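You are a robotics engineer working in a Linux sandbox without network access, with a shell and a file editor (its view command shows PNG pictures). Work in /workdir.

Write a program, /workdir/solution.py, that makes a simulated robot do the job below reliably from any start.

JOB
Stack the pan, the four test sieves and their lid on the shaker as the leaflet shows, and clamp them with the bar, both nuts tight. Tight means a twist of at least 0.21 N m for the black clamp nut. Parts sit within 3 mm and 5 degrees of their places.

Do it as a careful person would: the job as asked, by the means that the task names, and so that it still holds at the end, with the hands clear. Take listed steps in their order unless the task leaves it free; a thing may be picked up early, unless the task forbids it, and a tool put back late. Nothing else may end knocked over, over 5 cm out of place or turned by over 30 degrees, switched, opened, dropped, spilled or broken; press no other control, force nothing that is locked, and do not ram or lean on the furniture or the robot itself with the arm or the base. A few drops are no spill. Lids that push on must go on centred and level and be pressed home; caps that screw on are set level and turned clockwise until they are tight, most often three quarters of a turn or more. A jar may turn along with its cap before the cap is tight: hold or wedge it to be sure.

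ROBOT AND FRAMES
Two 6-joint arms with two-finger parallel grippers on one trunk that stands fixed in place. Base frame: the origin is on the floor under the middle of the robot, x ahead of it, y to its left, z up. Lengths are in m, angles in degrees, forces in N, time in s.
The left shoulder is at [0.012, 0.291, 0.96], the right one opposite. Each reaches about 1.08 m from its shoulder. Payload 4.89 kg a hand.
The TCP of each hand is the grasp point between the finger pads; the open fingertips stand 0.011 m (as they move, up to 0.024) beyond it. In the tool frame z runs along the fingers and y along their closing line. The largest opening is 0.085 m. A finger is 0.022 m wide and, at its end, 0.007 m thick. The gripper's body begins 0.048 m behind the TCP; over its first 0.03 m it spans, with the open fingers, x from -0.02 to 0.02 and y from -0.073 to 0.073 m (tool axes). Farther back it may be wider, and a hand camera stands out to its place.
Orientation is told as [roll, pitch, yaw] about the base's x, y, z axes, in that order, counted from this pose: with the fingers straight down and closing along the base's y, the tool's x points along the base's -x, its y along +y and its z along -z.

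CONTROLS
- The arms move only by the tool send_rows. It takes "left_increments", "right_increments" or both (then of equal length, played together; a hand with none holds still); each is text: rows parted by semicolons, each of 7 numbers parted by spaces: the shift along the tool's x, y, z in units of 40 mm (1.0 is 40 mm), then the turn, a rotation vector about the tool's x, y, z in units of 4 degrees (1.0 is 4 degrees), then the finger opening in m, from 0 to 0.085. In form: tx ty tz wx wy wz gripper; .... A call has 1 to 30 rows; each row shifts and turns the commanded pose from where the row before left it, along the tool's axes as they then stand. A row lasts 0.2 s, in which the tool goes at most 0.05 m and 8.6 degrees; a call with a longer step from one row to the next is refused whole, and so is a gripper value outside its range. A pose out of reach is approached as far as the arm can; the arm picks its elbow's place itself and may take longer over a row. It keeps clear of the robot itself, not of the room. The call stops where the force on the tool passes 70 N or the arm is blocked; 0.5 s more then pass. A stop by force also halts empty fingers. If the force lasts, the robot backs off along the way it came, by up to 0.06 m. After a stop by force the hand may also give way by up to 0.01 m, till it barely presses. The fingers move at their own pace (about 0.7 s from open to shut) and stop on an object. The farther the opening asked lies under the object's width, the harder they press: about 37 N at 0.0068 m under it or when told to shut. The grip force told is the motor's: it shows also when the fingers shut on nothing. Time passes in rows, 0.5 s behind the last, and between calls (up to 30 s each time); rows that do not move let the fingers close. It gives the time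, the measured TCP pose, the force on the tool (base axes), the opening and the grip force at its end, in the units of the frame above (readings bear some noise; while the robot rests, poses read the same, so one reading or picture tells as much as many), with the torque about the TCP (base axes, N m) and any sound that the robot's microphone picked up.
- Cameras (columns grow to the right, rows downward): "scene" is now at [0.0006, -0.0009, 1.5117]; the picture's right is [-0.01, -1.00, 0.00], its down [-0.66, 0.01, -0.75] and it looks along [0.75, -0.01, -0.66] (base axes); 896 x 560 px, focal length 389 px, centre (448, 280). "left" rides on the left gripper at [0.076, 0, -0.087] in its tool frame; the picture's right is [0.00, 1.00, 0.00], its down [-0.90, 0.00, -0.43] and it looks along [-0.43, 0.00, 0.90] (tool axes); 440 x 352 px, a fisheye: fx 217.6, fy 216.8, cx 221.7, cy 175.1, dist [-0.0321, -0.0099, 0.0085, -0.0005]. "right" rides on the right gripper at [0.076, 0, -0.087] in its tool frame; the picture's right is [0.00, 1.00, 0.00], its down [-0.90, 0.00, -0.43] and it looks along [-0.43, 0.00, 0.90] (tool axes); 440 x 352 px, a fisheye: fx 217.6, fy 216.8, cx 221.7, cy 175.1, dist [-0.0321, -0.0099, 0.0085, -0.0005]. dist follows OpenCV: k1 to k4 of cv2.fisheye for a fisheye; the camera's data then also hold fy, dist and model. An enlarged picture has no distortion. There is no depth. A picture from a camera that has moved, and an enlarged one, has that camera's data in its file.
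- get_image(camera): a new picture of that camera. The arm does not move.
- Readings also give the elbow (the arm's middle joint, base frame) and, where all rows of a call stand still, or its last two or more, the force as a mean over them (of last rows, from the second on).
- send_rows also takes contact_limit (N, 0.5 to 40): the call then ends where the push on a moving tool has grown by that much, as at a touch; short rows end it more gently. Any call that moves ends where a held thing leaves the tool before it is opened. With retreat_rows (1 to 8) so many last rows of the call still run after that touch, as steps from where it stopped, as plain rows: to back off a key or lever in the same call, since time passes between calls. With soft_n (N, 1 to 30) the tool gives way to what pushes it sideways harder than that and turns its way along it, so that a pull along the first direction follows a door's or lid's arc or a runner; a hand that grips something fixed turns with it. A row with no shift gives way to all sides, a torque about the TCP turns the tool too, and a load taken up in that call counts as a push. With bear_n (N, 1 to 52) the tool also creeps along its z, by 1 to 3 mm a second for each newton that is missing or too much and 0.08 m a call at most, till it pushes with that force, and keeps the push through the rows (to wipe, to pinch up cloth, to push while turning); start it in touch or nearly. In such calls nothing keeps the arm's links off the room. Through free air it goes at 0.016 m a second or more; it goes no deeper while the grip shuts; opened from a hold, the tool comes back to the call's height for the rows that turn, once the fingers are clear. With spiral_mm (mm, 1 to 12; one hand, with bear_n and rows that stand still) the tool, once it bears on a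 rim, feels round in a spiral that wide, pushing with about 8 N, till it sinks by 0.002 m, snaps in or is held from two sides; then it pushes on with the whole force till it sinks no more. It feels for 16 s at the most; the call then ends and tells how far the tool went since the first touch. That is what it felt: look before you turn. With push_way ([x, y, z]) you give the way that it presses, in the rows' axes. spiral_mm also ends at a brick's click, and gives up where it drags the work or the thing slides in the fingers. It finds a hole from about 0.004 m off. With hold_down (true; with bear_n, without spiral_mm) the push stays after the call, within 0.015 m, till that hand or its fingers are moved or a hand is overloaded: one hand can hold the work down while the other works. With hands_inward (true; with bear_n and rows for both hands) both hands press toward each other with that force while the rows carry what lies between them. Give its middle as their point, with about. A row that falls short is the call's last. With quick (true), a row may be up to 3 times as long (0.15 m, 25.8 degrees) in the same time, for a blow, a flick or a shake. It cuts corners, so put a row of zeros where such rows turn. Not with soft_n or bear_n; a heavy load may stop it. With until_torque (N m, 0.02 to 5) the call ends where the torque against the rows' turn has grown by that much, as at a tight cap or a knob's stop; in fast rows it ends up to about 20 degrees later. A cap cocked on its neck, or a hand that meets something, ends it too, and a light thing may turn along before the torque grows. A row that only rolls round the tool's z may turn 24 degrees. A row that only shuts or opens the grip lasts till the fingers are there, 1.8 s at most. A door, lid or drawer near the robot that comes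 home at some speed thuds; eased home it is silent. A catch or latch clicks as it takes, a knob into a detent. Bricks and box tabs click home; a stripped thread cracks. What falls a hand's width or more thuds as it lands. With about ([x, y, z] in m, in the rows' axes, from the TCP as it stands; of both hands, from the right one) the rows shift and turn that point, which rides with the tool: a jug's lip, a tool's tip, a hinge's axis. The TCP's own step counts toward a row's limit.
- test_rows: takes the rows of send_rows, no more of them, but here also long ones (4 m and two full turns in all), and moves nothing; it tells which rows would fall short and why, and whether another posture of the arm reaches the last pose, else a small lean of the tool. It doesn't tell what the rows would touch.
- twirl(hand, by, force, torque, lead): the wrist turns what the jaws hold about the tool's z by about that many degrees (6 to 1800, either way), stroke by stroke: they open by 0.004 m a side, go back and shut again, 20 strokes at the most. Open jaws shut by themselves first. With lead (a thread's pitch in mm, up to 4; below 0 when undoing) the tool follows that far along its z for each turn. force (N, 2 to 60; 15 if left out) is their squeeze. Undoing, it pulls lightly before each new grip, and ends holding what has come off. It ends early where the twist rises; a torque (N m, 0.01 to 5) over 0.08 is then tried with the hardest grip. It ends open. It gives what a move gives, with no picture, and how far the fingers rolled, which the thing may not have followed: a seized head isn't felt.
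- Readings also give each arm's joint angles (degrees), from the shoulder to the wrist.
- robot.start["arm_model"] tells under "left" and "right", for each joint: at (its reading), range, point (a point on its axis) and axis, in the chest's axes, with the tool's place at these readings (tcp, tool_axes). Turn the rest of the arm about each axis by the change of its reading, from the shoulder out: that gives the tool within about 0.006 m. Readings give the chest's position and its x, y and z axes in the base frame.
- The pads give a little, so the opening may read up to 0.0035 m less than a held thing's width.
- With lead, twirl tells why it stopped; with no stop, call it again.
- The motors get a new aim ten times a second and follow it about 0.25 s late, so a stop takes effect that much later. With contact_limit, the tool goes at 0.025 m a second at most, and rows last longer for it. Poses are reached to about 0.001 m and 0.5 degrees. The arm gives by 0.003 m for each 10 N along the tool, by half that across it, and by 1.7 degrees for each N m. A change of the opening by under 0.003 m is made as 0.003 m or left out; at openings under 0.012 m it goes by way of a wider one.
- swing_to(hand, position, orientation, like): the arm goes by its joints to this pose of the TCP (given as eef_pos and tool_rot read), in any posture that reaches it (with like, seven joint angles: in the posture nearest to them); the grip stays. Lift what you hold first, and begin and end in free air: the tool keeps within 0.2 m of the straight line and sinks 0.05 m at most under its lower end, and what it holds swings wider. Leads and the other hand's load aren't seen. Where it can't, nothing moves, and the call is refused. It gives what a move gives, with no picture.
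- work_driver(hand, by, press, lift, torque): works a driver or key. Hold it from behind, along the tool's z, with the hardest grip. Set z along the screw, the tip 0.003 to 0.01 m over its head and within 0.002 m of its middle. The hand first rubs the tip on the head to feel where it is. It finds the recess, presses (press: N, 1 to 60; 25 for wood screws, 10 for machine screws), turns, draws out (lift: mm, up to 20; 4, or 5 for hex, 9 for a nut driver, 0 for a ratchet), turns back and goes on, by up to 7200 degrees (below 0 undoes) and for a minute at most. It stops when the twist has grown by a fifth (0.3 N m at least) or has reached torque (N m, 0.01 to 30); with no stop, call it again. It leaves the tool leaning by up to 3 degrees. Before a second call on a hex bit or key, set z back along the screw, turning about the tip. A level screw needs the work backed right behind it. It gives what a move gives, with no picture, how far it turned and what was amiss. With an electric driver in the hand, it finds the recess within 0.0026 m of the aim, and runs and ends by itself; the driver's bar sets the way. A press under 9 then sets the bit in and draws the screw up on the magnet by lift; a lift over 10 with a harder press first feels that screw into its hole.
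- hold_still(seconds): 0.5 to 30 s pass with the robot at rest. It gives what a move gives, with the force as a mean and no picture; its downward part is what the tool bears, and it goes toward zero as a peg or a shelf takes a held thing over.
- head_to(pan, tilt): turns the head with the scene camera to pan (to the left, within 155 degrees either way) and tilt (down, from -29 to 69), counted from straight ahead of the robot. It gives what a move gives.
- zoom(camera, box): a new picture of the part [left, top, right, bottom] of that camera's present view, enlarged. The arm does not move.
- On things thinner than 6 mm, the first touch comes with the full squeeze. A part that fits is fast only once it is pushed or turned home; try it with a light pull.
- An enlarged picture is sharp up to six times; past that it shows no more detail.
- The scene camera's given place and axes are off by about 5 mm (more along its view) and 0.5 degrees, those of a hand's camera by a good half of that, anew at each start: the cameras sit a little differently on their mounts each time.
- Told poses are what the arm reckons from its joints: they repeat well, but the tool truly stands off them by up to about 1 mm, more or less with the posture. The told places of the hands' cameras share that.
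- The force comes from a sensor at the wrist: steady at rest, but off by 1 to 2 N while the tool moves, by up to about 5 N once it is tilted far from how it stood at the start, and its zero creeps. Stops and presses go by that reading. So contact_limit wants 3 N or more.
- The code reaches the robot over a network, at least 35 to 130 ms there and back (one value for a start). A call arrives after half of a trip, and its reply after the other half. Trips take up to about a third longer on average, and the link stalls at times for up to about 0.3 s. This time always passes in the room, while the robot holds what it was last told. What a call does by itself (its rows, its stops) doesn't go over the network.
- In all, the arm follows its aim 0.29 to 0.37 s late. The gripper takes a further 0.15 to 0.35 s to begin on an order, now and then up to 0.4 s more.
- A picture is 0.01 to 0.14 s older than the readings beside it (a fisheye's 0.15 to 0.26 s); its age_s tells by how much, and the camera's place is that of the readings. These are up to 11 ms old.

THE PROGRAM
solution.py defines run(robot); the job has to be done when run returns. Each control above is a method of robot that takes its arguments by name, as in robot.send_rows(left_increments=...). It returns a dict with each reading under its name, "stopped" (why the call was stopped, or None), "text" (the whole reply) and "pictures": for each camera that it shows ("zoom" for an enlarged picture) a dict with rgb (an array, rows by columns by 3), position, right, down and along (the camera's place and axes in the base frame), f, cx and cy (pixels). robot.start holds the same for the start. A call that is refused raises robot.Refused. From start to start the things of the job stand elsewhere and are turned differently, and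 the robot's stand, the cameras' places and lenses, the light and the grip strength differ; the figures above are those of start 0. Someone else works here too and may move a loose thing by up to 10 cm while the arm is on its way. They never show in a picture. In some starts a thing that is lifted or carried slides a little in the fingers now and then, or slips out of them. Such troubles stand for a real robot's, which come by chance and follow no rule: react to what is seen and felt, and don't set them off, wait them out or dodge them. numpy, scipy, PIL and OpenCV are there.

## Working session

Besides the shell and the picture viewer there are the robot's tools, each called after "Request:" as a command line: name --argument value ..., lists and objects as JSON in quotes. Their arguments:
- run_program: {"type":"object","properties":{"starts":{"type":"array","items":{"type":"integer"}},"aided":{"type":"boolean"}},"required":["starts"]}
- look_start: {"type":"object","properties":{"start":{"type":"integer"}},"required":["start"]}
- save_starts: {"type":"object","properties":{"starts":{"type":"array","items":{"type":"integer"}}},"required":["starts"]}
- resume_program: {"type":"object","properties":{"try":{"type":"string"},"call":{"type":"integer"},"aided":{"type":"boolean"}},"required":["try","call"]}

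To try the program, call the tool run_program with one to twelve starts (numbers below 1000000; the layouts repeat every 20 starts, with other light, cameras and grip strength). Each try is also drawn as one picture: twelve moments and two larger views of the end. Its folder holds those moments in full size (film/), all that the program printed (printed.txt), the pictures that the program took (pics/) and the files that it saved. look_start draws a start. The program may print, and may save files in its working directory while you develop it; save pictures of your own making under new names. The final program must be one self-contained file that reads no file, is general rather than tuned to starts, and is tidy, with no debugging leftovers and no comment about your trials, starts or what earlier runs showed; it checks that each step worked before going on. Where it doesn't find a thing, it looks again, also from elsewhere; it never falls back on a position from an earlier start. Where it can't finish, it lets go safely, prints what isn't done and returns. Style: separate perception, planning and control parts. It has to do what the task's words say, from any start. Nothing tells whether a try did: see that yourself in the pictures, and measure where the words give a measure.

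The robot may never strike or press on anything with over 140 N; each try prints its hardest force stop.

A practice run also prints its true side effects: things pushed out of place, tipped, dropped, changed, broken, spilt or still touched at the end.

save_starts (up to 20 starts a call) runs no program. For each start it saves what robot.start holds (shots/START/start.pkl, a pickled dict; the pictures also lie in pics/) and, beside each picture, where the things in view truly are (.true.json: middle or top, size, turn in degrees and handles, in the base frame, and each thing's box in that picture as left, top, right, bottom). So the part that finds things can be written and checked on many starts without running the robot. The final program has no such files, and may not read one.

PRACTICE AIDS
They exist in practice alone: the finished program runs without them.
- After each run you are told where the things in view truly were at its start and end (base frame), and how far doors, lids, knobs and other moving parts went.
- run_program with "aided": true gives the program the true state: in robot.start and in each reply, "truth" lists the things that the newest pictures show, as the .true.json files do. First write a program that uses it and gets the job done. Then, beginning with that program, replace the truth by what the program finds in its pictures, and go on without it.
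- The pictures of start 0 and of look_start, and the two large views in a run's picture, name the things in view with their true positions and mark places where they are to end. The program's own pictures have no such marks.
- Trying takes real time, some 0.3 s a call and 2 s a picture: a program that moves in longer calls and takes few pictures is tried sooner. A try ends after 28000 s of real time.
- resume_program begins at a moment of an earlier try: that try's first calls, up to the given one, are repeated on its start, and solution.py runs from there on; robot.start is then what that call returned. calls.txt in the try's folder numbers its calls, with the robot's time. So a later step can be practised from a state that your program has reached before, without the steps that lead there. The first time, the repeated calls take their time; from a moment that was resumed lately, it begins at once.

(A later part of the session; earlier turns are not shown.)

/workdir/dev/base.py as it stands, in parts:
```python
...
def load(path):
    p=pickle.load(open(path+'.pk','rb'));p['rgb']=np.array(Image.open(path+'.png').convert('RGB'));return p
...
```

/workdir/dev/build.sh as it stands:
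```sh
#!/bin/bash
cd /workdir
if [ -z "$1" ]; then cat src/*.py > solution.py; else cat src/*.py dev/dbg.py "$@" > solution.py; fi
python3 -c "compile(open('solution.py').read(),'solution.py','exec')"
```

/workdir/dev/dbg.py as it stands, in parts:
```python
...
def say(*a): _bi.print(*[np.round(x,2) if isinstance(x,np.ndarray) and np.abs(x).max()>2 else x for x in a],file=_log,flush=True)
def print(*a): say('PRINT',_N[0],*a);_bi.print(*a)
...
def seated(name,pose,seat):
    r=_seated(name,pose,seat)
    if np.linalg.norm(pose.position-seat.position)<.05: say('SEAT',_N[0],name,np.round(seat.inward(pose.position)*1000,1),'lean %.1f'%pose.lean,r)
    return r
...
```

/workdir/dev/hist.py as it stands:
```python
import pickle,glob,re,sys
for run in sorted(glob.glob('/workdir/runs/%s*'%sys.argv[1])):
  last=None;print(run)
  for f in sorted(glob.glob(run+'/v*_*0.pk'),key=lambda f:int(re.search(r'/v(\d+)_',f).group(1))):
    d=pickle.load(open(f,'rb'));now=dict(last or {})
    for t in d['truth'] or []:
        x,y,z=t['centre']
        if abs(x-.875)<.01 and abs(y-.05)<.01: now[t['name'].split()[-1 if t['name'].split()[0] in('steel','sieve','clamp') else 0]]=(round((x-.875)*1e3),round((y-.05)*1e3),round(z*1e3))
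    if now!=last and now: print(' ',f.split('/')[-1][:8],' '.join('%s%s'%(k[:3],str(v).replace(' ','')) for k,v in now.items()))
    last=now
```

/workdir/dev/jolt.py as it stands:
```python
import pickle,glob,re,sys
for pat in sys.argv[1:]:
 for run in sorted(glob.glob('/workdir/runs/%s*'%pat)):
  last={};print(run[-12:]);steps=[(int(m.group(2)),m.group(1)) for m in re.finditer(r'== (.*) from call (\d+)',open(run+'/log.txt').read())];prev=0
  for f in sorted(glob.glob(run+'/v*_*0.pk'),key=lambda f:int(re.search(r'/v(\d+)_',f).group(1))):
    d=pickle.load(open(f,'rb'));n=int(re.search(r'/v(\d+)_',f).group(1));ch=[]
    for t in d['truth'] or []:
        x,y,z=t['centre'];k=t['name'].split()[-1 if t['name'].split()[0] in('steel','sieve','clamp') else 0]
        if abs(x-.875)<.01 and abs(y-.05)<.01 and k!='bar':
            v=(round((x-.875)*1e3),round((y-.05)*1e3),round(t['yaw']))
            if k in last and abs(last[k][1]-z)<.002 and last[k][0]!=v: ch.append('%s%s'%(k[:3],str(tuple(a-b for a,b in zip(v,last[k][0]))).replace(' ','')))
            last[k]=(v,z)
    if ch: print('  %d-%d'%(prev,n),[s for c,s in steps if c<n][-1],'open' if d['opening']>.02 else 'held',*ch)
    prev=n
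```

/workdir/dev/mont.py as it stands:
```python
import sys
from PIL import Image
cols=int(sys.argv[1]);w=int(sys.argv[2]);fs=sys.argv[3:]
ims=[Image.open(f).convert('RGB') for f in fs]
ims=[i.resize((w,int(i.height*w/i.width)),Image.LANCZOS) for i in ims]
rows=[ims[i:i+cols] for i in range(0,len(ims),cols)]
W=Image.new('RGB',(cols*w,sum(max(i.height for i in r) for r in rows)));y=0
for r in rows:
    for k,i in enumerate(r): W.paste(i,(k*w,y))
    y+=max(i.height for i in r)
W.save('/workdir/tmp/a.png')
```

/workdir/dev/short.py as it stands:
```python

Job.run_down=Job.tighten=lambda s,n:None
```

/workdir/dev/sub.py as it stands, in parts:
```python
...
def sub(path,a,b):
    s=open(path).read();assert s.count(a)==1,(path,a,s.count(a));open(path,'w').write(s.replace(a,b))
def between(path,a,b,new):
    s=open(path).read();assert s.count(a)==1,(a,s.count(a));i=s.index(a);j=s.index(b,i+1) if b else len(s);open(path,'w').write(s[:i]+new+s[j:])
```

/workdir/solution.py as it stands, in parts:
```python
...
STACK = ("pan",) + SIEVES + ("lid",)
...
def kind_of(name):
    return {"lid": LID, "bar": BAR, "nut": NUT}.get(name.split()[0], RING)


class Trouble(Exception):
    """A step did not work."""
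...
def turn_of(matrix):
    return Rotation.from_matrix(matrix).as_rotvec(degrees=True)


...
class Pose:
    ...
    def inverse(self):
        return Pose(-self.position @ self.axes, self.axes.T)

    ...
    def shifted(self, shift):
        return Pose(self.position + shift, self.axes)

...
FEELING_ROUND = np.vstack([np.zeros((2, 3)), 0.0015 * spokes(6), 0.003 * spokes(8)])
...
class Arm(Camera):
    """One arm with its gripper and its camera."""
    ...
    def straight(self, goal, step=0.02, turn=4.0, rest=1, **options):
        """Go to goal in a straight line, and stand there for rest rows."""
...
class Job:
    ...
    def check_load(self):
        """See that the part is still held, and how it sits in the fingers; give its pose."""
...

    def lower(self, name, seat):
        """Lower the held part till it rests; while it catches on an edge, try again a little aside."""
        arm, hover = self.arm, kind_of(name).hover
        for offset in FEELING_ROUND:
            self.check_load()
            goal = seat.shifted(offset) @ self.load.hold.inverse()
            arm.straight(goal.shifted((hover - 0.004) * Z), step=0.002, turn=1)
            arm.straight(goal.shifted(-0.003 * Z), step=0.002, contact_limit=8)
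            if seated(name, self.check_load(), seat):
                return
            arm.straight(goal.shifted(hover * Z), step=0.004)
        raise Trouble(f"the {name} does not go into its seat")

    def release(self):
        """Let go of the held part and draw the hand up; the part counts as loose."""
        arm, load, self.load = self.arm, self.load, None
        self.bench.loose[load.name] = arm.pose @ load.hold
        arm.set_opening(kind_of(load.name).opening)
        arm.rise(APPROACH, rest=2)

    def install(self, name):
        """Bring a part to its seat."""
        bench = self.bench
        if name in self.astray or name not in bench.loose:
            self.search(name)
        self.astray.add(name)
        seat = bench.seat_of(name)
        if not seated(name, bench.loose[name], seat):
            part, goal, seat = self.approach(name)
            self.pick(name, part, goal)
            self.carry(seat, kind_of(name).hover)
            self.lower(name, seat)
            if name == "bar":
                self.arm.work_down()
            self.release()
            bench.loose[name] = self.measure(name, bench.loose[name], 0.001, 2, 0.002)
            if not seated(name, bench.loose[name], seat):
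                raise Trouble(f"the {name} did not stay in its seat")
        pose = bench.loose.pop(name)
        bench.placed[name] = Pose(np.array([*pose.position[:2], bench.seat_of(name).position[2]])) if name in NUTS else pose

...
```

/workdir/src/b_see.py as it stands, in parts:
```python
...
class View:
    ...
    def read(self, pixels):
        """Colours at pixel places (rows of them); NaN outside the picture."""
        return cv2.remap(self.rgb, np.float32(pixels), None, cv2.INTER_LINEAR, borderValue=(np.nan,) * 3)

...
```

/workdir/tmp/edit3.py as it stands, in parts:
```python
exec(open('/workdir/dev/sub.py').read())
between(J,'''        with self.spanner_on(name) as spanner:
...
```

```bash
cd /workdir && sed -n '/== install green/,/== install red/p' runs/023_start39/log.txt | cut -c1-260; python3 - <<'E'
import pickle
d=pickle.load(open('/workdir/runs/023_start39/v121_rin0.pk','rb'))
for t in d['truth']: print(t)
E
```

```text
== install green from call 65
PLAN green right cost 1.03 tool [  0.  10. -97.] [  0.  10. -97.]
 #66 134.8 send l n23  [0.5, 0.5794, 1.1198] [0.4, 0.0, 0.0] F [0.0, -0.3, -0.3] T [0.06, -0.02, 0.0] w 0.024 0.0 
 #67 141.5 send r n26  [0.8254, 0.052, 0.9023] [-0.1, 9.9, -97.6] F [-0.2, 0.1, -0.4] T [0.0, -0.03, -0.02] w 0.0244 0.1 
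  fit 68 rin at [0.8768 0.0526 0.8519] d [-0.1  0.9  0.5] [-0.2 -0.1 -0. ] lean 0.2 sup 0.84 err [-0.2  2.6  0.9] tilt 0
 #69 145.7 send r n16  [0.7453, -0.3075, 0.8257] [-0.1, 9.9, -97.6] F [-0.3, 0.0, -0.5] T [0.03, -0.04, -0.03] w 0.0244 0.1 
  find 70 green [ 0.8055 -0.303   0.7722] -0 like 0.92
  fit 71 rin at [ 0.8062 -0.3025  0.7734] d [0.7 0.5 1.2] [0. 0. 0.] lean 0.0 sup 0.78 err [0.2 2.5 1.4] tilt 0
 #72 147.7 send r n2 {'contact_limit': 6} [0.7547, -0.3025, 0.8149] [-0.1, 9.9, -97.6] F [-0.5, -0.2, -0.1] T [0.06, -0.08, -0.03] w 0.0244 0.0 
 #73 150.0 send r n8 {'contact_limit': 6} [0.755, -0.3026, 0.7824] [-0.1, 9.9, -97.6] F [-0.1, -0.4, -0.1] T [0.09, -0.03, -0.01] w 0.0244 0.0 
 #74 151.3 send r n1  [0.7549, -0.3026, 0.7823] [-0.1, 9.9, -97.6] F [-0.4, -0.1, -0.2] T [0.04, 0.01, -0.02] w 0.0044 19.0 
 #75 153.1 send r n5  [0.7541, -0.3026, 0.8268] [-0.2, 9.9, -97.6] F [-0.1, 0.0, -2.1] T [0.03, 0.04, -0.04] w 0.0044 19.6 
  held 76 rin at [ 0.8046 -0.3033  0.8174] d [-0.8 -0.9 -0.4] [-0.   0.5  0. ] lean 0.6 sup 0.78 err [0.6 2.7 0.4] tilt 0
 #77 158.8 send r n23  [0.8262, 0.0523, 0.905] [0.3, 10.1, -97.5] F [-0.2, 0.0, -1.9] T [0.02, 0.04, -0.02] w 0.0044 18.9 
  held 78 rin at [0.8765 0.0516 0.8954] d [-0.3 -0.  -0.6] [-0.1 -0.1 -0. ] lean 0.1 sup 0.81 err [-0.5  2.6  0.4] tilt 0
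 #79 160.5 send r n3  [0.8259, 0.052, 0.9021] [0.3, 10.1, -97.5] F [-0.3, -0.1, -1.8] T [0.04, 0.03, -0.01] w 0.0044 19.2 
 #80 163.4 send r n11 {'contact_limit': 8} [0.8264, 0.0524, 0.8862] [0.4, 10.0, -97.5] F [-0.6, -0.3, 4.3] T [-0.06, 0.05, -0.02] w 0.0044 19.9 
  held 81 rin at [0.877  0.0515 0.8767] d [ 0.2 -0.1 -0. ] [-0.  -0.1  0. ] lean 0.2 sup 0.79 err [-0.   2.5  0.7] tilt 0
SEAT 81 green [0.7 0.5 0.1] lean 0.2 True
 #82 165.5 send r n1  [0.8264, 0.0524, 0.8862] [0.4, 10.1, -97.5] F [0.1, -0.4, -0.1] T [0.06, 0.01, -0.01] w 0.024 0.1 
 #83 167.5 send r n6  [0.8267, 0.0522, 0.9283] [0.4, 10.1, -97.5] F [0.1, 0.0, -0.7] T [0.03, 0.02, -0.04] w 0.024 0.0 
  fit 84 rin at [0.8769 0.0517 0.8773] d [-0.1  0.2  0.6] [0.  0.1 0. ] lean 0.2 sup 0.84 err [-0.1  2.7  1.3] tilt 0
SEAT 84 green [0.5 0.4 0.7] lean 0.2 True
== install yellow from call 84
PLAN yellow left cost 0.76 tool [ 0.  5. 53.] [ 0.  5. 53.]
 #85 173.8 send r n26  [0.4997, -0.5825, 1.119] [-0.1, 0.0, -0.1] F [-0.1, 0.2, -0.6] T [0.0, 0.0, -0.01] w 0.024 0.1 
 #86 178.9 send l n22  [0.8371, 0.0838, 0.9266] [0.0, 4.8, 52.2] F [-0.7, 0.0, 0.4] T [0.0, -0.11, -0.01] w 0.024 0.1 
  fit 87 rin at [0.8771 0.051  0.8766] d [ 0.2 -0.7 -0.6] [0.1 0.1 0. ] lean 0.1 sup 0.90 err [0.1 2.  0.6] tilt 0
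 #88 183.1 send l n16  [0.6697, 0.434, 0.8247] [0.0, 4.8, 52.2] F [-1.1, -0.8, 0.9] T [0.12, -0.17, 0.0] w 0.024 0.0 
  find 89 yellow [0.7185 0.396  0.7722] -0 like 1.14
  fit 90 rin at [0.72   0.3968 0.7725] d [1.5 0.8 0.3] [0. 0. 0.] lean 0.0 sup 0.85 err [0.  1.8 0.5] tilt 0
PLAN yellow left cost 0.76 tool [ 0.  5. 53.] [ 0.  5. 53.]
 #91 185.4 send l n5  [0.6809, 0.4287, 0.8238] [0.0, 4.8, 52.2] F [-0.6, 0.6, 0.1] T [-0.1, -0.09, 0.01] w 0.024 0.1 
  find 92 yellow [0.719  0.3973 0.7722] -0 like 1.11
  fit 93 rin at [0.7205 0.397  0.7727] d [ 1.4 -0.2  0.5] [0. 0. 0.] lean 0.0 sup 0.86 err [0.5 2.  0.7] tilt 0
 #94 187.3 send l n2 {'contact_limit': 6} [0.6815, 0.4292, 0.8118] [0.0, 4.8, 52.2] F [-1.2, -0.1, 0.5] T [0.02, -0.18, 0.01] w 0.024 0.0 
 #95 189.6 send l n8 {'contact_limit': 6} [0.6817, 0.4296, 0.7795] [0.0, 4.8, 52.2] F [-0.2, -0.2, 0.0] T [0.02, -0.03, 0.0] w 0.024 0.2 
 #96 191.2 send l n1  [0.6817, 0.4295, 0.7794] [0.0, 4.8, 52.7] F [-0.9, -1.0, 0.4] T [0.11, -0.14, -0.03] w 0.0036 17.9 
 #97 192.9 send l n5  [0.6811, 0.4294, 0.8243] [0.2, 4.8, 52.7] F [-0.1, -0.6, -1.8] T [0.15, 0.04, -0.02] w 0.0036 18.8 
  held 98 rin at [0.7204 0.3988 0.8162] d [ 0.6  1.9 -1.2] [0.7 1.  0. ] lean 1.4 sup 0.83 err [ 0.4  0.8 -0.8] tilt 1
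 #99 198.4 send l n22  [0.8377, 0.0825, 0.9271] [-1.2, 4.7, 52.7] F [-1.1, -1.1, -1.4] T [0.2, -0.11, 0.0] w 0.0036 18.1 
  held 100 rin at [0.8772 0.0515 0.9201] d [-0.  -0.3 -0.1] [-0.   0.2  0. ] lean 0.2 sup 0.90 err [0.2 1.5 0.1] tilt 0
 #101 200.0 send l n3  [0.8384, 0.0823, 0.9236] [-1.2, 4.7, 52.7] F [-0.7, -0.8, -1.1] T [0.19, -0.04, 0.01] w 0.0036 18.5 
 #102 203.0 send l n11 {'contact_limit': 8} [0.8389, 0.0825, 0.9082] [-1.3, 4.7, 52.6] F [-1.8, -0.3, 5.0] T [0.14, -0.03, 0.0] w 0.0036 18.2 
  held 103 rin at [0.8786 0.0514 0.9013] d [ 0.2 -0.  -0.1] [ 0.1 -0.1 -0. ] lean 0.1 sup 0.90 err [0.6 1.4 0.3] tilt 0
SEAT 103 yellow [ 1.2 -1.3 -0.1] lean 0.1 True
 #104 205.2 send l n1  [0.839, 0.0825, 0.9082] [-1.3, 4.7, 52.7] F [-0.8, -0.8, 0.1] T [0.12, -0.13, 0.02] w 0.024 0.0 
 #105 207.1 send l n6  [0.8388, 0.0823, 0.9494] [-1.2, 4.7, 52.7] F [-0.3, 0.1, 0.0] T [0.0, -0.05, -0.02] w 0.024 0.1 
  fit 106 rin at [0.8786 0.0515 0.9015] d [0.  0.  0.2] [-0.  0. -0.] lean 0.1 sup 0.89 err [0.6 1.5 0.5] tilt 0
SEAT 106 yellow [ 1.2 -1.3  0.1] lean 0.1 True
== install red from call 106
{'name': 'steel catch pan', 'centre': [0.876, 0.05, 0.81], 'size': [0.105, 0.105, 0.032], 'yaw': -90.0, 'tilt': 0, 'foot_top_z': [0.794, 0.826]}
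{'name': 'blue test sieve', 'centre': [0.877, 0.05, 0.835], 'size': [0.105, 0.105, 0.032], 'yaw': -104.0, 'tilt': 0, 'foot_top_z': [0.819, 0.851]}
{'name': 'green test sieve', 'centre': [0.877, 0.049, 0.86], 'size': [0.105, 0.105, 0.032], 'yaw': -78.0, 'tilt': 0, 'foot_top_z': [0.844, 0.876]}
{'name': 'yellow test sieve', 'centre': [0.878, 0.05, 0.885], 'size': [0.105, 0.105, 0.032], 'yaw': -97.0, 'tilt': 0, 'foot_top_z': [0.869, 0.901]}
{'name': 'red test sieve', 'centre': [0.879, 0.05, 0.91], 'size': [0.105, 0.105, 0.032], 'yaw': -71.0, 'tilt': 0, 'foot_top_z': [0.894, 0.926]}
{'name': 'sieve lid', 'centre': [1.02, -0.11, 0.757], 'size': [0.105, 0.105, 0.034], 'yaw': -113.0, 'tilt': 0, 'foot_top_z': [0.74, 0.774]}
{'name': 'clamp bar', 'centre': [0.697, 0.074, 0.758], 'size': [0.184, 0.038, 0.01], 'yaw': -59.0, 'tilt': 0, 'foot_top_z': [0.753, 0.763]}
{'name': 'black clamp nut', 'centre': [0.719, 0.208, 0.748], 'size': [0.032, 0.032, 0.017], 'yaw': -14.0, 'tilt': 0, 'foot_top_z': [0.74, 0.757]}
{'name': 'black clamp nut', 'centre': [0.655, -0.11, 0.748], 'size': [0.032, 0.032, 0.017], 'yaw': -23.0, 'tilt': 0, 'foot_top_z': [0.74, 0.757]}
{'name': 'bar rest', 'centre': [0.697, 0.074, 0.746], 'size': [0.14, 0.052, 0.013], 'yaw': -59.0, 'tilt': 0, 'foot_top_z': [0.74, 0.753]}
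{'name': 'leaflet', 'centre': [1.127, 0.236, 0.873], 'size': [0.42, 0.193, 0.265], 'yaw': -86.0, 'tilt': 0, 'foot_top_z': [0.74, 1.005]}
```

```bash
cd /workdir && python3 dev/jolt.py 023; for s in 33 34 35 36 38 44 45; do python3 dev/hist.py 023_start$s | tail -2; done; python3 dev/hist.py 023_start34
```

```text
/023_start33
  134-137 install lid held red(0,1,0)
  137-140 install lid open lid(0,1,0)
/023_start34
  138-141 install lid held red(-1,0,0)
  161-165 install bar open red(0,-1,0)
/023_start35
  92-95 install green held blu(0,1,0)
  148-151 install lid held red(-1,0,0)
  151-154 install lid open lid(-1,0,0)
  171-175 install bar open lid(1,0,0)
/023_start36
  97-100 install yellow held gre(1,0,0)
  115-118 install red held yel(0,1,0)
  134-137 install lid held red(0,-1,0)
/023_start37
  44-47 install pan open pan(0,1,0)
  78-81 install green held blu(0,1,0)
  81-84 install green open gre(-1,0,0)
  118-121 install red open red(-1,0,0)
/023_start38
  136-139 install green open gre(0,0,1)
  228-232 install bar open lid(1,0,0)
/023_start39
/023_start40
  82-85 install green open gre(0,-1,0)
  138-141 install lid open lid(0,-1,0)
  155-158 install bar open lid(-1,0,-1)
  158-162 install bar open lid(0,1,0)
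/023_start44
  49-52 install pan open pan(0,1,0)
  64-67 install blue held pan(0,-1,0)
  89-92 install green open gre(-1,0,0)
  105-108 install yellow held gre(1,0,0)
/023_start45
  81-84 install green open gre(0,1,0)
  v154_bar pan(1,0,810) blu(1,0,835) gre(1,0,860) yel(1,0,885) red(1,0,910) lid(1,1,936) bar(1,0,976)
  v157_bar pan(1,0,810) blu(1,0,835) gre(1,0,860) yel(1,0,885) red(1,0,910) lid(1,1,936) bar(1,0,934)
  v161_bar pan(0,-1,810) blu(0,0,835) gre(0,0,860) yel(0,0,885) red(-1,0,910) lid(-2,-1,936) bar(1,1,935)
  v165_bar pan(0,-1,810) blu(0,0,835) gre(0,0,860) yel(0,0,885) red(-1,-1,910) lid(-2,-1,936) bar(0,0,934)
  v171_bar pan(0,-1,810) blu(0,-1,835) gre(0,-1,860) yel(1,-1,885) red(0,-1,910) lid(-1,-1,936) bar(0,0,935)
  v175_bar pan(0,-1,810) blu(0,-1,835) gre(0,-1,860) yel(1,-1,885) red(0,-1,910) lid(0,-1,936) bar(0,0,934)
  v157_bar pan(0,1,810) blu(0,0,835) gre(0,-1,860) yel(0,0,885) red(0,0,910) lid(-1,0,936) bar(0,1,935)
  v161_bar pan(0,1,810) blu(0,0,835) gre(0,-1,860) yel(0,0,885) red(0,0,910) lid(-1,0,936) bar(0,1,934)
  v228_bar pan(1,0,810) blu(0,-1,835) gre(1,0,860) yel(0,-1,885) red(1,-1,910) lid(0,-1,936) bar(0,1,935)
  v232_bar pan(1,0,810) blu(0,-1,835) gre(1,0,860) yel(0,-1,885) red(1,-1,910) lid(1,-1,936) bar(0,1,934)
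  v165_bar pan(0,0,810) blu(0,0,835) gre(0,0,860) yel(0,0,885) red(0,-1,910) lid(0,-1,936) bar(-1,1,935)
  v169_bar pan(0,0,810) blu(0,0,835) gre(0,0,860) yel(0,0,885) red(0,-1,910) lid(0,-1,936) bar(-1,1,934)
  v157_bar pan(0,0,810) blu(1,0,835) gre(0,0,860) yel(1,0,885) red(1,0,910) lid(1,0,936) bar(1,1,936)
  v161_bar pan(0,0,810) blu(1,0,835) gre(0,0,860) yel(1,0,885) red(1,0,910) lid(1,0,936) bar(1,0,934)
/workdir/runs/023_start34
  v041_rin pan(-1,-1,829)
  v044_rin pan(0,-1,810)
  v063_rin pan(0,-1,810) blu(-1,-1,854)
  v066_rin pan(0,-1,810) blu(0,0,835)
  v082_rin pan(0,-1,810) blu(0,0,835) gre(1,-1,880)
  v085_rin pan(0,-1,810) blu(0,0,835) gre(0,0,860)
  v101_rin pan(0,-1,810) blu(0,0,835) gre(0,0,860) yel(-1,0,904)
  v104_rin pan(0,-1,810) blu(0,0,835) gre(0,0,860) yel(0,0,885)
  v119_rin pan(0,-1,810) blu(0,0,835) gre(0,0,860) yel(0,0,885) red(0,-1,924)
  v122_rin pan(0,-1,810) blu(0,0,835) gre(0,0,860) yel(0,0,885) red(0,0,910)
  v138_lid pan(0,-1,810) blu(0,0,835) gre(0,0,860) yel(0,0,885) red(0,0,910) lid(-1,0,955)
  v141_lid pan(0,-1,810) blu(0,0,835) gre(0,0,860) yel(0,0,885) red(-1,0,910) lid(-2,-1,936)
  v158_bar pan(0,-1,810) blu(0,0,835) gre(0,0,860) yel(0,0,885) red(-1,0,910) lid(-2,-1,936) bar(0,1,978)
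  v161_bar pan(0,-1,810) blu(0,0,835) gre(0,0,860) yel(0,0,885) red(-1,0,910) lid(-2,-1,936) bar(1,1,935)
  v165_bar pan(0,-1,810) blu(0,0,835) gre(0,0,860) yel(0,0,885) red(-1,-1,910) lid(-2,-1,936) bar(0,0,934)
```

```bash
cd /workdir && python3 dev/mont.py 4 480 runs/023_start3[3-9]/leaflet.png runs/023_start40/leaflet.png runs/019_start3[12]/leaflet.png runs/018_start30/leaflet.png runs/017_start30/leaflet.png 2>&1 | tail -1; ls runs/*/leaflet.png
```

```text
FileNotFoundError: [Errno 2] No such file or directory: 'runs/018_start30/leaflet.png'
runs/002_start0/leaflet.png
runs/003_start0/leaflet.png
runs/003_start1/leaflet.png
runs/003_start2/leaflet.png
runs/003_start3/leaflet.png
runs/003_start4/leaflet.png
runs/003_start5/leaflet.png
runs/003_start6/leaflet.png
runs/003_start7/leaflet.png
runs/003_start8/leaflet.png
runs/003_start9/leaflet.png
runs/016_start21/leaflet.png
runs/016_start22/leaflet.png
runs/016_start23/leaflet.png
runs/016_start29/leaflet.png
runs/017_start30/leaflet.png
runs/019_start31/leaflet.png
runs/019_start32/leaflet.png
runs/023_start33/leaflet.png
runs/023_start34/leaflet.png
runs/023_start35/leaflet.png
runs/023_start36/leaflet.png
runs/023_start37/leaflet.png
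runs/023_start38/leaflet.png
runs/023_start39/leaflet.png
runs/023_start40/leaflet.png
runs/023_start44/leaflet.png
runs/023_start45/leaflet.png
```

```bash
cd /workdir && python3 dev/mont.py 3 640 runs/017_start30/leaflet.png runs/019_start3[12]/leaflet.png runs/023_start3[3-9]/leaflet.png runs/023_start40/leaflet.png runs/023_start44/leaflet.png
```

```text
(no output)
```

View /workdir/tmp/a.png

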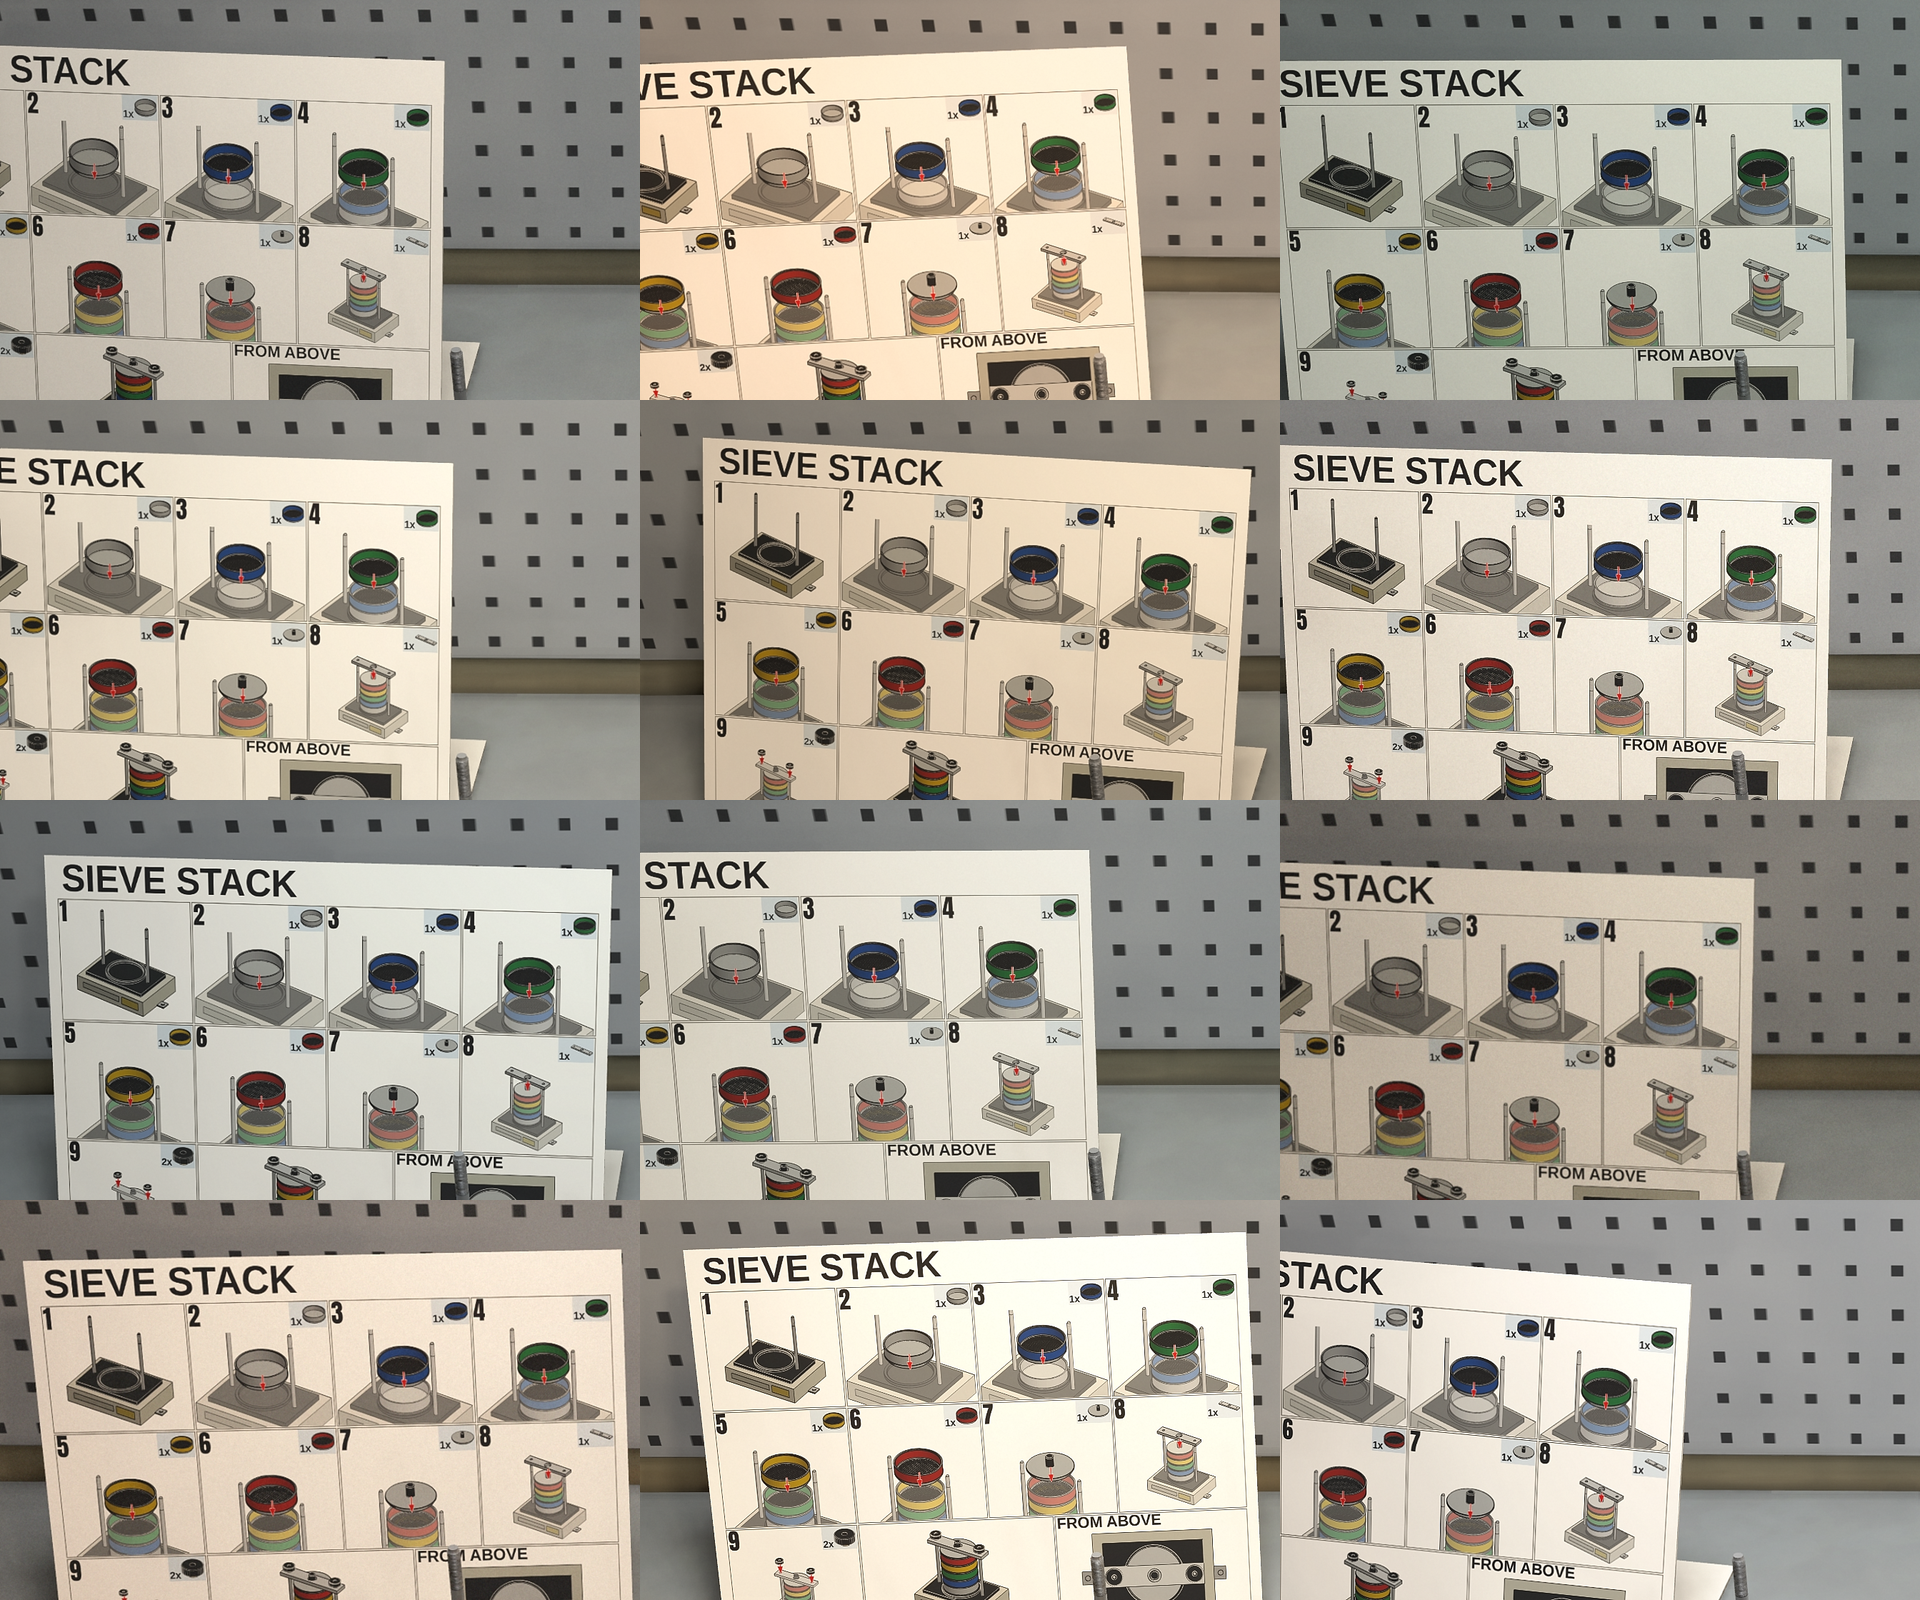

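```bash
cd /workdir && cat > dev/axis.py <<'E'
import re,glob,sys,numpy as np
np.set_printoptions(precision=1,suppress=True,linewidth=200)
allr={}
for pat in sys.argv[1:]:
  for run in sorted(glob.glob('/workdir/runs/%s*'%pat)):
    L=open(run+'/log.txt').read().split('\n');ax=None;hand=None;out={}
    for l in L:
        m=re.match(r'  fit \d+ sha at \[(.*?)\]',l)
        if m and ax is None: ax=np.array(m.group(1).split(),float)[:2]
        m=re.match(r'PLAN (\w+) (\w+)',l)
        if m: name,hand=m.groups()
        m=re.match(r'  held \d+ (rin|lid) at \[(.*?)\].*err \[(.*?)\]',l)
        if m:
            p=np.array(m.group(2).split(),float);e=np.array(m.group(3).split(),float)
            if np.linalg.norm(p[:2]-ax)<.01: out.setdefault((name,hand),[]).append(e[:2]-(ax-[.875,.05])*1e3)
    print(run[-11:],(ax-[.875,.05])*1e3,' '.join('%s/%s%s'%(k[0][:3],k[1][0],np.mean(v,0)) for k,v in out.items()))
    for k,v in out.items(): allr.setdefault((k[0]=='lid',k[1]),[]).append(np.mean(v,0))
for k,v in allr.items(): print(k,len(v),np.mean(v,0),np.std(v,0),np.abs(v).max(0))
E
python3 dev/axis.py 023 019 016
```

```text
023_start33 [ 1.5 -0.1] pan/l[ 0.7 -0.6] blu/l[ 0.5 -0.1] gre/r[-0.9 -0.1] yel/l[ 0.6 -0.4] red/l[0.5 0.1] lid/r[-0.6  0.7]
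023_start34 [-0.3  1. ] pan/r[-0.5  0.6] blu/l[ 0.3 -0.4] gre/r[-0.7  0.9] yel/l[ 0.1 -0.6] red/l[-0.2 -0.1] lid/r[ 1.4 -0. ]
023_start35 [1.3 0.8] pan/l[-1.1  0.2] blu/l[-0.6 -0. ] gre/r[-0.4  0.5] yel/l[-1.  -0.6] red/l[-0.1 -0.3] lid/r[-0.2  1.2]
023_start36 [ 1.  -0.1] pan/l[-0.4 -0.5] blu/l[-0.5 -0.4] gre/r[0.  0.8] yel/l[-0.4  0.4] red/l[-0.5 -0.4] lid/r[0.5 0.8]
023_start37 [1.4 1.5] pan/l[-0.3  0.2] blu/l[-0.6  0.1] gre/r[-1.  -0.9] yel/l[-0.1  0.3] red/l[-0.7  0.1] lid/r[-1.  -0.1]
023_start38 [0.6 0. ] pan/l[ 0.5 -0.3] blu/l[ 0.3 -0.6] gre/r[-0.8  0.2] yel/l[ 0.3 -0.5] red/l[-0.5 -0.5] lid/r[-0.4  0.9]
023_start39 [0.7 1.9] pan/l[-0.2 -0.6] blu/l[-0.6 -0.2] gre/r[-1.   0.7] yel/l[-0.3 -0.4] red/l[-0.4  0.1] lid/r[-0.6  0.9]
023_start40 [0.  0.5] pan/r[-0.9  0.6] blu/l[ 0.  -0.5] gre/r[-0.7 -0.1] yel/l[-0.3 -0.3] red/l[ 0.  -0.1] lid/r[-1.1 -0.3]
023_start44 [-0.4 -0.3] pan/l[-0.7 -0.2] blu/l[-0.7 -0.7] gre/r[-0.8  0.6] yel/l[-0.5 -0.3] red/l[-0.7  0.2] lid/r[-0.3  0.3]
023_start45 [ 0.7 -0.2] pan/l[0.  0.2] blu/l[-0.3  0.4] gre/r[-0.   0.5] yel/l[-0.5 -0.2] red/l[-0.5  0.6] lid/r[-0.5  0.2]
019_start31 [-0.2  1.4] pan/l[-0.2 -0.2] blu/l[-0.4 -0.7] gre/r[-0.1 -0. ] yel/l[-0.8 -0.2] red/l[-0.2  0. ] lid/r[-0.4  0.2]
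019_start32 [-1.1  0.5] pan/l[-0.  -0.4] blu/l[-0.6 -0.6] gre/r[-0.2  0.4] yel/l[-0.5 -0.1] red/l[-0.6 -0.1] lid/r[-0.1 -0. ]
016_start21 [-0.8  1.6] 
016_start22 [ 1.2 -1. ] 
016_start23 [1.2 1.1] 
016_start29 [-0.6  0.7] 
(False, 'left') 46 [-0.3 -0.2] [0.4 0.3] [1.1 0.7]
(False, 'right') 14 [-0.5  0.3] [0.4 0.5] [1.  0.9]
(True, 'right') 12 [-0.3  0.4] [0.6 0.5] [1.4 1.2]
```

```bash
cd /workdir && ls runs/023_start39 | grep -v "^v[0-9]" | head -30; sed -n 98,104p runs/023_start39/calls.txt | cut -c1-400
```

```text
calls.txt
film
film.png
leaflet.pk
leaflet.png
log.txt
pics
printed.txt
solution.py
state_006.pk
state_024.pk
state_029.pk
state_047.pk
state_065.pk
state_084.pk
state_106.pk
state_124.pk
state_143.pk
state_164.pk
state_182.pk
state_201.pk
98 192.9 s zoom
99 198.4 s send_rows
100 198.5 s zoom
101 200.0 s send_rows
102 203.0 s send_rows
103 203.1 s zoom
104 205.2 s send_rows
```

```bash
cd /workdir && cat dev/sub.py && cp -r src src_v3 && python3 - <<'E'
exec(open('dev/sub.py').read())
between(J,"    def lower(self, name, seat):","    def release(self):",'''    def set_down(self, place, height):
        """Lower the held part from height over place till it rests; give its pose."""
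        goal = place @ self.load.hold.inverse()
        self.arm.straight(goal.shifted(height * Z), step=0.002, turn=1)
        self.arm.straight(goal.shifted(-0.003 * Z), step=0.002, contact_limit=8)
        return self.check_load()

    def lower(self, name, seat):
        """Set the held part into its seat; while it catches on an edge, try again a little aside."""
        hover = kind_of(name).hover
        for offset in FEELING_ROUND:
            self.check_load()
            place = seat.shifted(offset)
            if seated(name, self.set_down(place, hover - 0.004), seat):
                return place
            self.arm.straight((place @ self.load.hold.inverse()).shifted(hover * Z), step=0.004)
        raise Trouble(f"the {name} does not go into its seat")

    def centre(self, place):
        """Move a held part of the stack onto the shaker's axis, so that the play between the parts does not add up."""
        pose = self.arm.pose @ self.load.hold
        for _ in range(2):
            miss = (self.bench.shaker.position - pose.position) * [1, 1, 0]
            if np.linalg.norm(miss) > 0.0008:
                place = place.shifted(miss)
                pose = self.set_down(place, 0.003)

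''')
sub(J,'''            self.lower(name, seat)
            if name == "bar":
''','''            place = self.lower(name, seat)
            if name in STACK:
                self.centre(place)
            elif name == "bar":
''')
E
cat >> dev/dbg.py <<'E'
_fol=Arm.follow
def _follow(s,poses,**o):
    r=_fol(s,poses,**o);say('   aim',np.round((poses[-1].position-s.pose.position)*1000,1),np.round(turn_of(poses[-1].axes@s.pose.axes.T),1),'stop' if r else '');return r
Arm.follow=_follow
E
dev/build.sh dev/short.py && sed -n '/def set_down/,/def release/p' solution.py | head -50
```

```text
A,B,C,D,J=['/workdir/src/'+f for f in('a_model.py','b_see.py','c_plan.py','d_act.py','e_job.py')]
def sub(path,a,b):
    s=open(path).read();assert s.count(a)==1,(path,a,s.count(a));open(path,'w').write(s.replace(a,b))
def between(path,a,b,new):
    s=open(path).read();assert s.count(a)==1,(a,s.count(a));i=s.index(a);j=s.index(b,i+1) if b else len(s);open(path,'w').write(s[:i]+new+s[j:])
    def set_down(self, place, height):
        """Lower the held part from height over place till it rests; give its pose."""
        goal = place @ self.load.hold.inverse()
        self.arm.straight(goal.shifted(height * Z), step=0.002, turn=1)
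        self.arm.straight(goal.shifted(-0.003 * Z), step=0.002, contact_limit=8)
        return self.check_load()

    def lower(self, name, seat):
        """Set the held part into its seat; while it catches on an edge, try again a little aside."""
        hover = kind_of(name).hover
        for offset in FEELING_ROUND:
            self.check_load()
            place = seat.shifted(offset)
            if seated(name, self.set_down(place, hover - 0.004), seat):
                return place
            self.arm.straight((place @ self.load.hold.inverse()).shifted(hover * Z), step=0.004)
        raise Trouble(f"the {name} does not go into its seat")

    def centre(self, place):
        """Move a held part of the stack onto the shaker's axis, so that the play between the parts does not add up."""
        pose = self.arm.pose @ self.load.hold
        for _ in range(2):
            miss = (self.bench.shaker.position - pose.position) * [1, 1, 0]
            if np.linalg.norm(miss) > 0.0008:
                place = place.shifted(miss)
                pose = self.set_down(place, 0.003)

    def release(self):
```

Request:
run_program --starts '[39,37,40]' --aided true

```text
start 39: the program ran to its end; ended at 406 s after 211 calls; force stops 0; side effects: none; picture: runs/024_start39/film.png
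truly, at the start (base frame, m): steel catch pan middle [0.797, -0.158, 0.756], turned -91.0 degrees; blue test sieve middle [0.916, 0.411, 0.756], turned -106.0 degrees; green test sieve middle [0.806, -0.305, 0.756], turned -77.0 degrees; yellow test sieve middle [0.72, 0.395, 0.756], turned -99.0 degrees; red test sieve middle [0.856, 0.254, 0.756], turned -74.0 degrees; sieve lid middle [1.02, -0.11, 0.757], turned -113.0 degrees; clamp bar middle [0.697, 0.074, 0.758], turned -59.0 degrees; black clamp nut middle [0.719, 0.208, 0.748], turned -14.0 degrees; black clamp nut middle [0.655, -0.11, 0.748], turned -23.0 degrees; bar rest middle [0.697, 0.074, 0.746], turned -59.0 degrees
truly, at the end (base frame, m): steel catch pan middle [0.876, 0.05, 0.81], turned -89.0 degrees; blue test sieve middle [0.875, 0.05, 0.835], turned -104.0 degrees; green test sieve middle [0.876, 0.049, 0.86], turned -76.0 degrees; yellow test sieve middle [0.876, 0.05, 0.885], turned -98.0 degrees; red test sieve middle [0.876, 0.049, 0.91], turned -71.0 degrees; sieve lid middle [0.877, 0.048, 0.936], turned -113.0 degrees; clamp bar middle [0.876, 0.051, 0.935], turned -90.0 degrees; black clamp nut middle [0.875, 0.124, 0.955], turned -11.0 degrees; black clamp nut middle [0.875, -0.024, 0.955], turned -23.0 degrees
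the nut left is not tight; the nut right is not tight

start 37: the program ran to its end; ended at 459 s after 240 calls; force stops 0; side effects: none; picture: runs/024_start37/film.png
truly, at the start (base frame, m): steel catch pan middle [0.799, -0.168, 0.756], turned -97.0 degrees; blue test sieve middle [0.916, 0.424, 0.756], turned -82.0 degrees; green test sieve middle [0.938, -0.344, 0.756], turned -118.0 degrees; yellow test sieve middle [0.747, 0.41, 0.756], turned -97.0 degrees; red test sieve middle [0.873, 0.271, 0.756], turned -81.0 degrees; sieve lid middle [0.999, -0.162, 0.757], turned -123.0 degrees; clamp bar middle [0.717, 0.017, 0.758], turned -66.0 degrees; black clamp nut middle [0.732, 0.253, 0.748], turned 23.0 degrees; black clamp nut middle [0.694, -0.171, 0.748], turned -17.0 degrees
truly, at the end (base frame, m): steel catch pan middle [0.876, 0.05, 0.81], turned -86.0 degrees; blue test sieve middle [0.875, 0.05, 0.835], turned -82.0 degrees; green test sieve middle [0.875, 0.049, 0.86], turned -118.0 degrees; yellow test sieve middle [0.876, 0.05, 0.885], turned -94.0 degrees; red test sieve middle [0.876, 0.05, 0.91], turned -79.0 degrees; sieve lid middle [0.876, 0.05, 0.936], turned -121.0 degrees; clamp bar middle [0.876, 0.051, 0.935], turned -90.0 degrees; black clamp nut middle [0.875, 0.124, 0.955], turned 22.0 degrees; black clamp nut middle [0.875, -0.024, 0.955], turned -20.0 degrees
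the bar did not stay in its seat; trying again
the bar is not where it was; trying again
the bar is not where it was; trying again
the bar is not where it was; trying again
the nut left is not tight; the nut right is not tight

start 40: the program ran to its end; ended at 424 s after 227 calls; force stops 0; side effects: none; picture: runs/024_start40/film.png
truly, at the start (base frame, m): steel catch pan middle [0.812, -0.174, 0.756], turned -88.0 degrees; blue test sieve middle [0.943, 0.441, 0.756], turned -90.0 degrees; green test sieve middle [0.849, -0.339, 0.756], turned -100.0 degrees; yellow test sieve middle [0.695, 0.302, 0.756], turned -99.0 degrees; red test sieve middle [0.927, 0.305, 0.756], turned -97.0 degrees; sieve lid middle [0.994, -0.167, 0.757], turned -74.0 degrees; clamp bar middle [0.696, 0.059, 0.758], turned -107.0 degrees; black clamp nut middle [0.795, 0.263, 0.748], turned 6.0 degrees; black clamp nut middle [0.655, -0.09, 0.748], turned 26.0 degrees; bar rest middle [0.696, 0.059, 0.746], turned -107.0 degrees
truly, at the end (base frame, m): steel catch pan middle [0.875, 0.05, 0.81], turned -87.0 degrees; blue test sieve middle [0.875, 0.05, 0.835], turned -90.0 degrees; green test sieve middle [0.875, 0.05, 0.86], turned -99.0 degrees; yellow test sieve middle [0.876, 0.051, 0.885], turned -100.0 degrees; red test sieve middle [0.875, 0.05, 0.91], turned -97.0 degrees; sieve lid middle [0.875, 0.049, 0.936], turned -74.0 degrees; clamp bar middle [0.876, 0.05, 0.934], turned -90.0 degrees; black clamp nut middle [0.875, 0.124, 0.955], turned 6.0 degrees; black clamp nut middle [0.875, -0.024, 0.955], turned 26.0 degrees
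the nut left is not tight; the nut right is not tight
```

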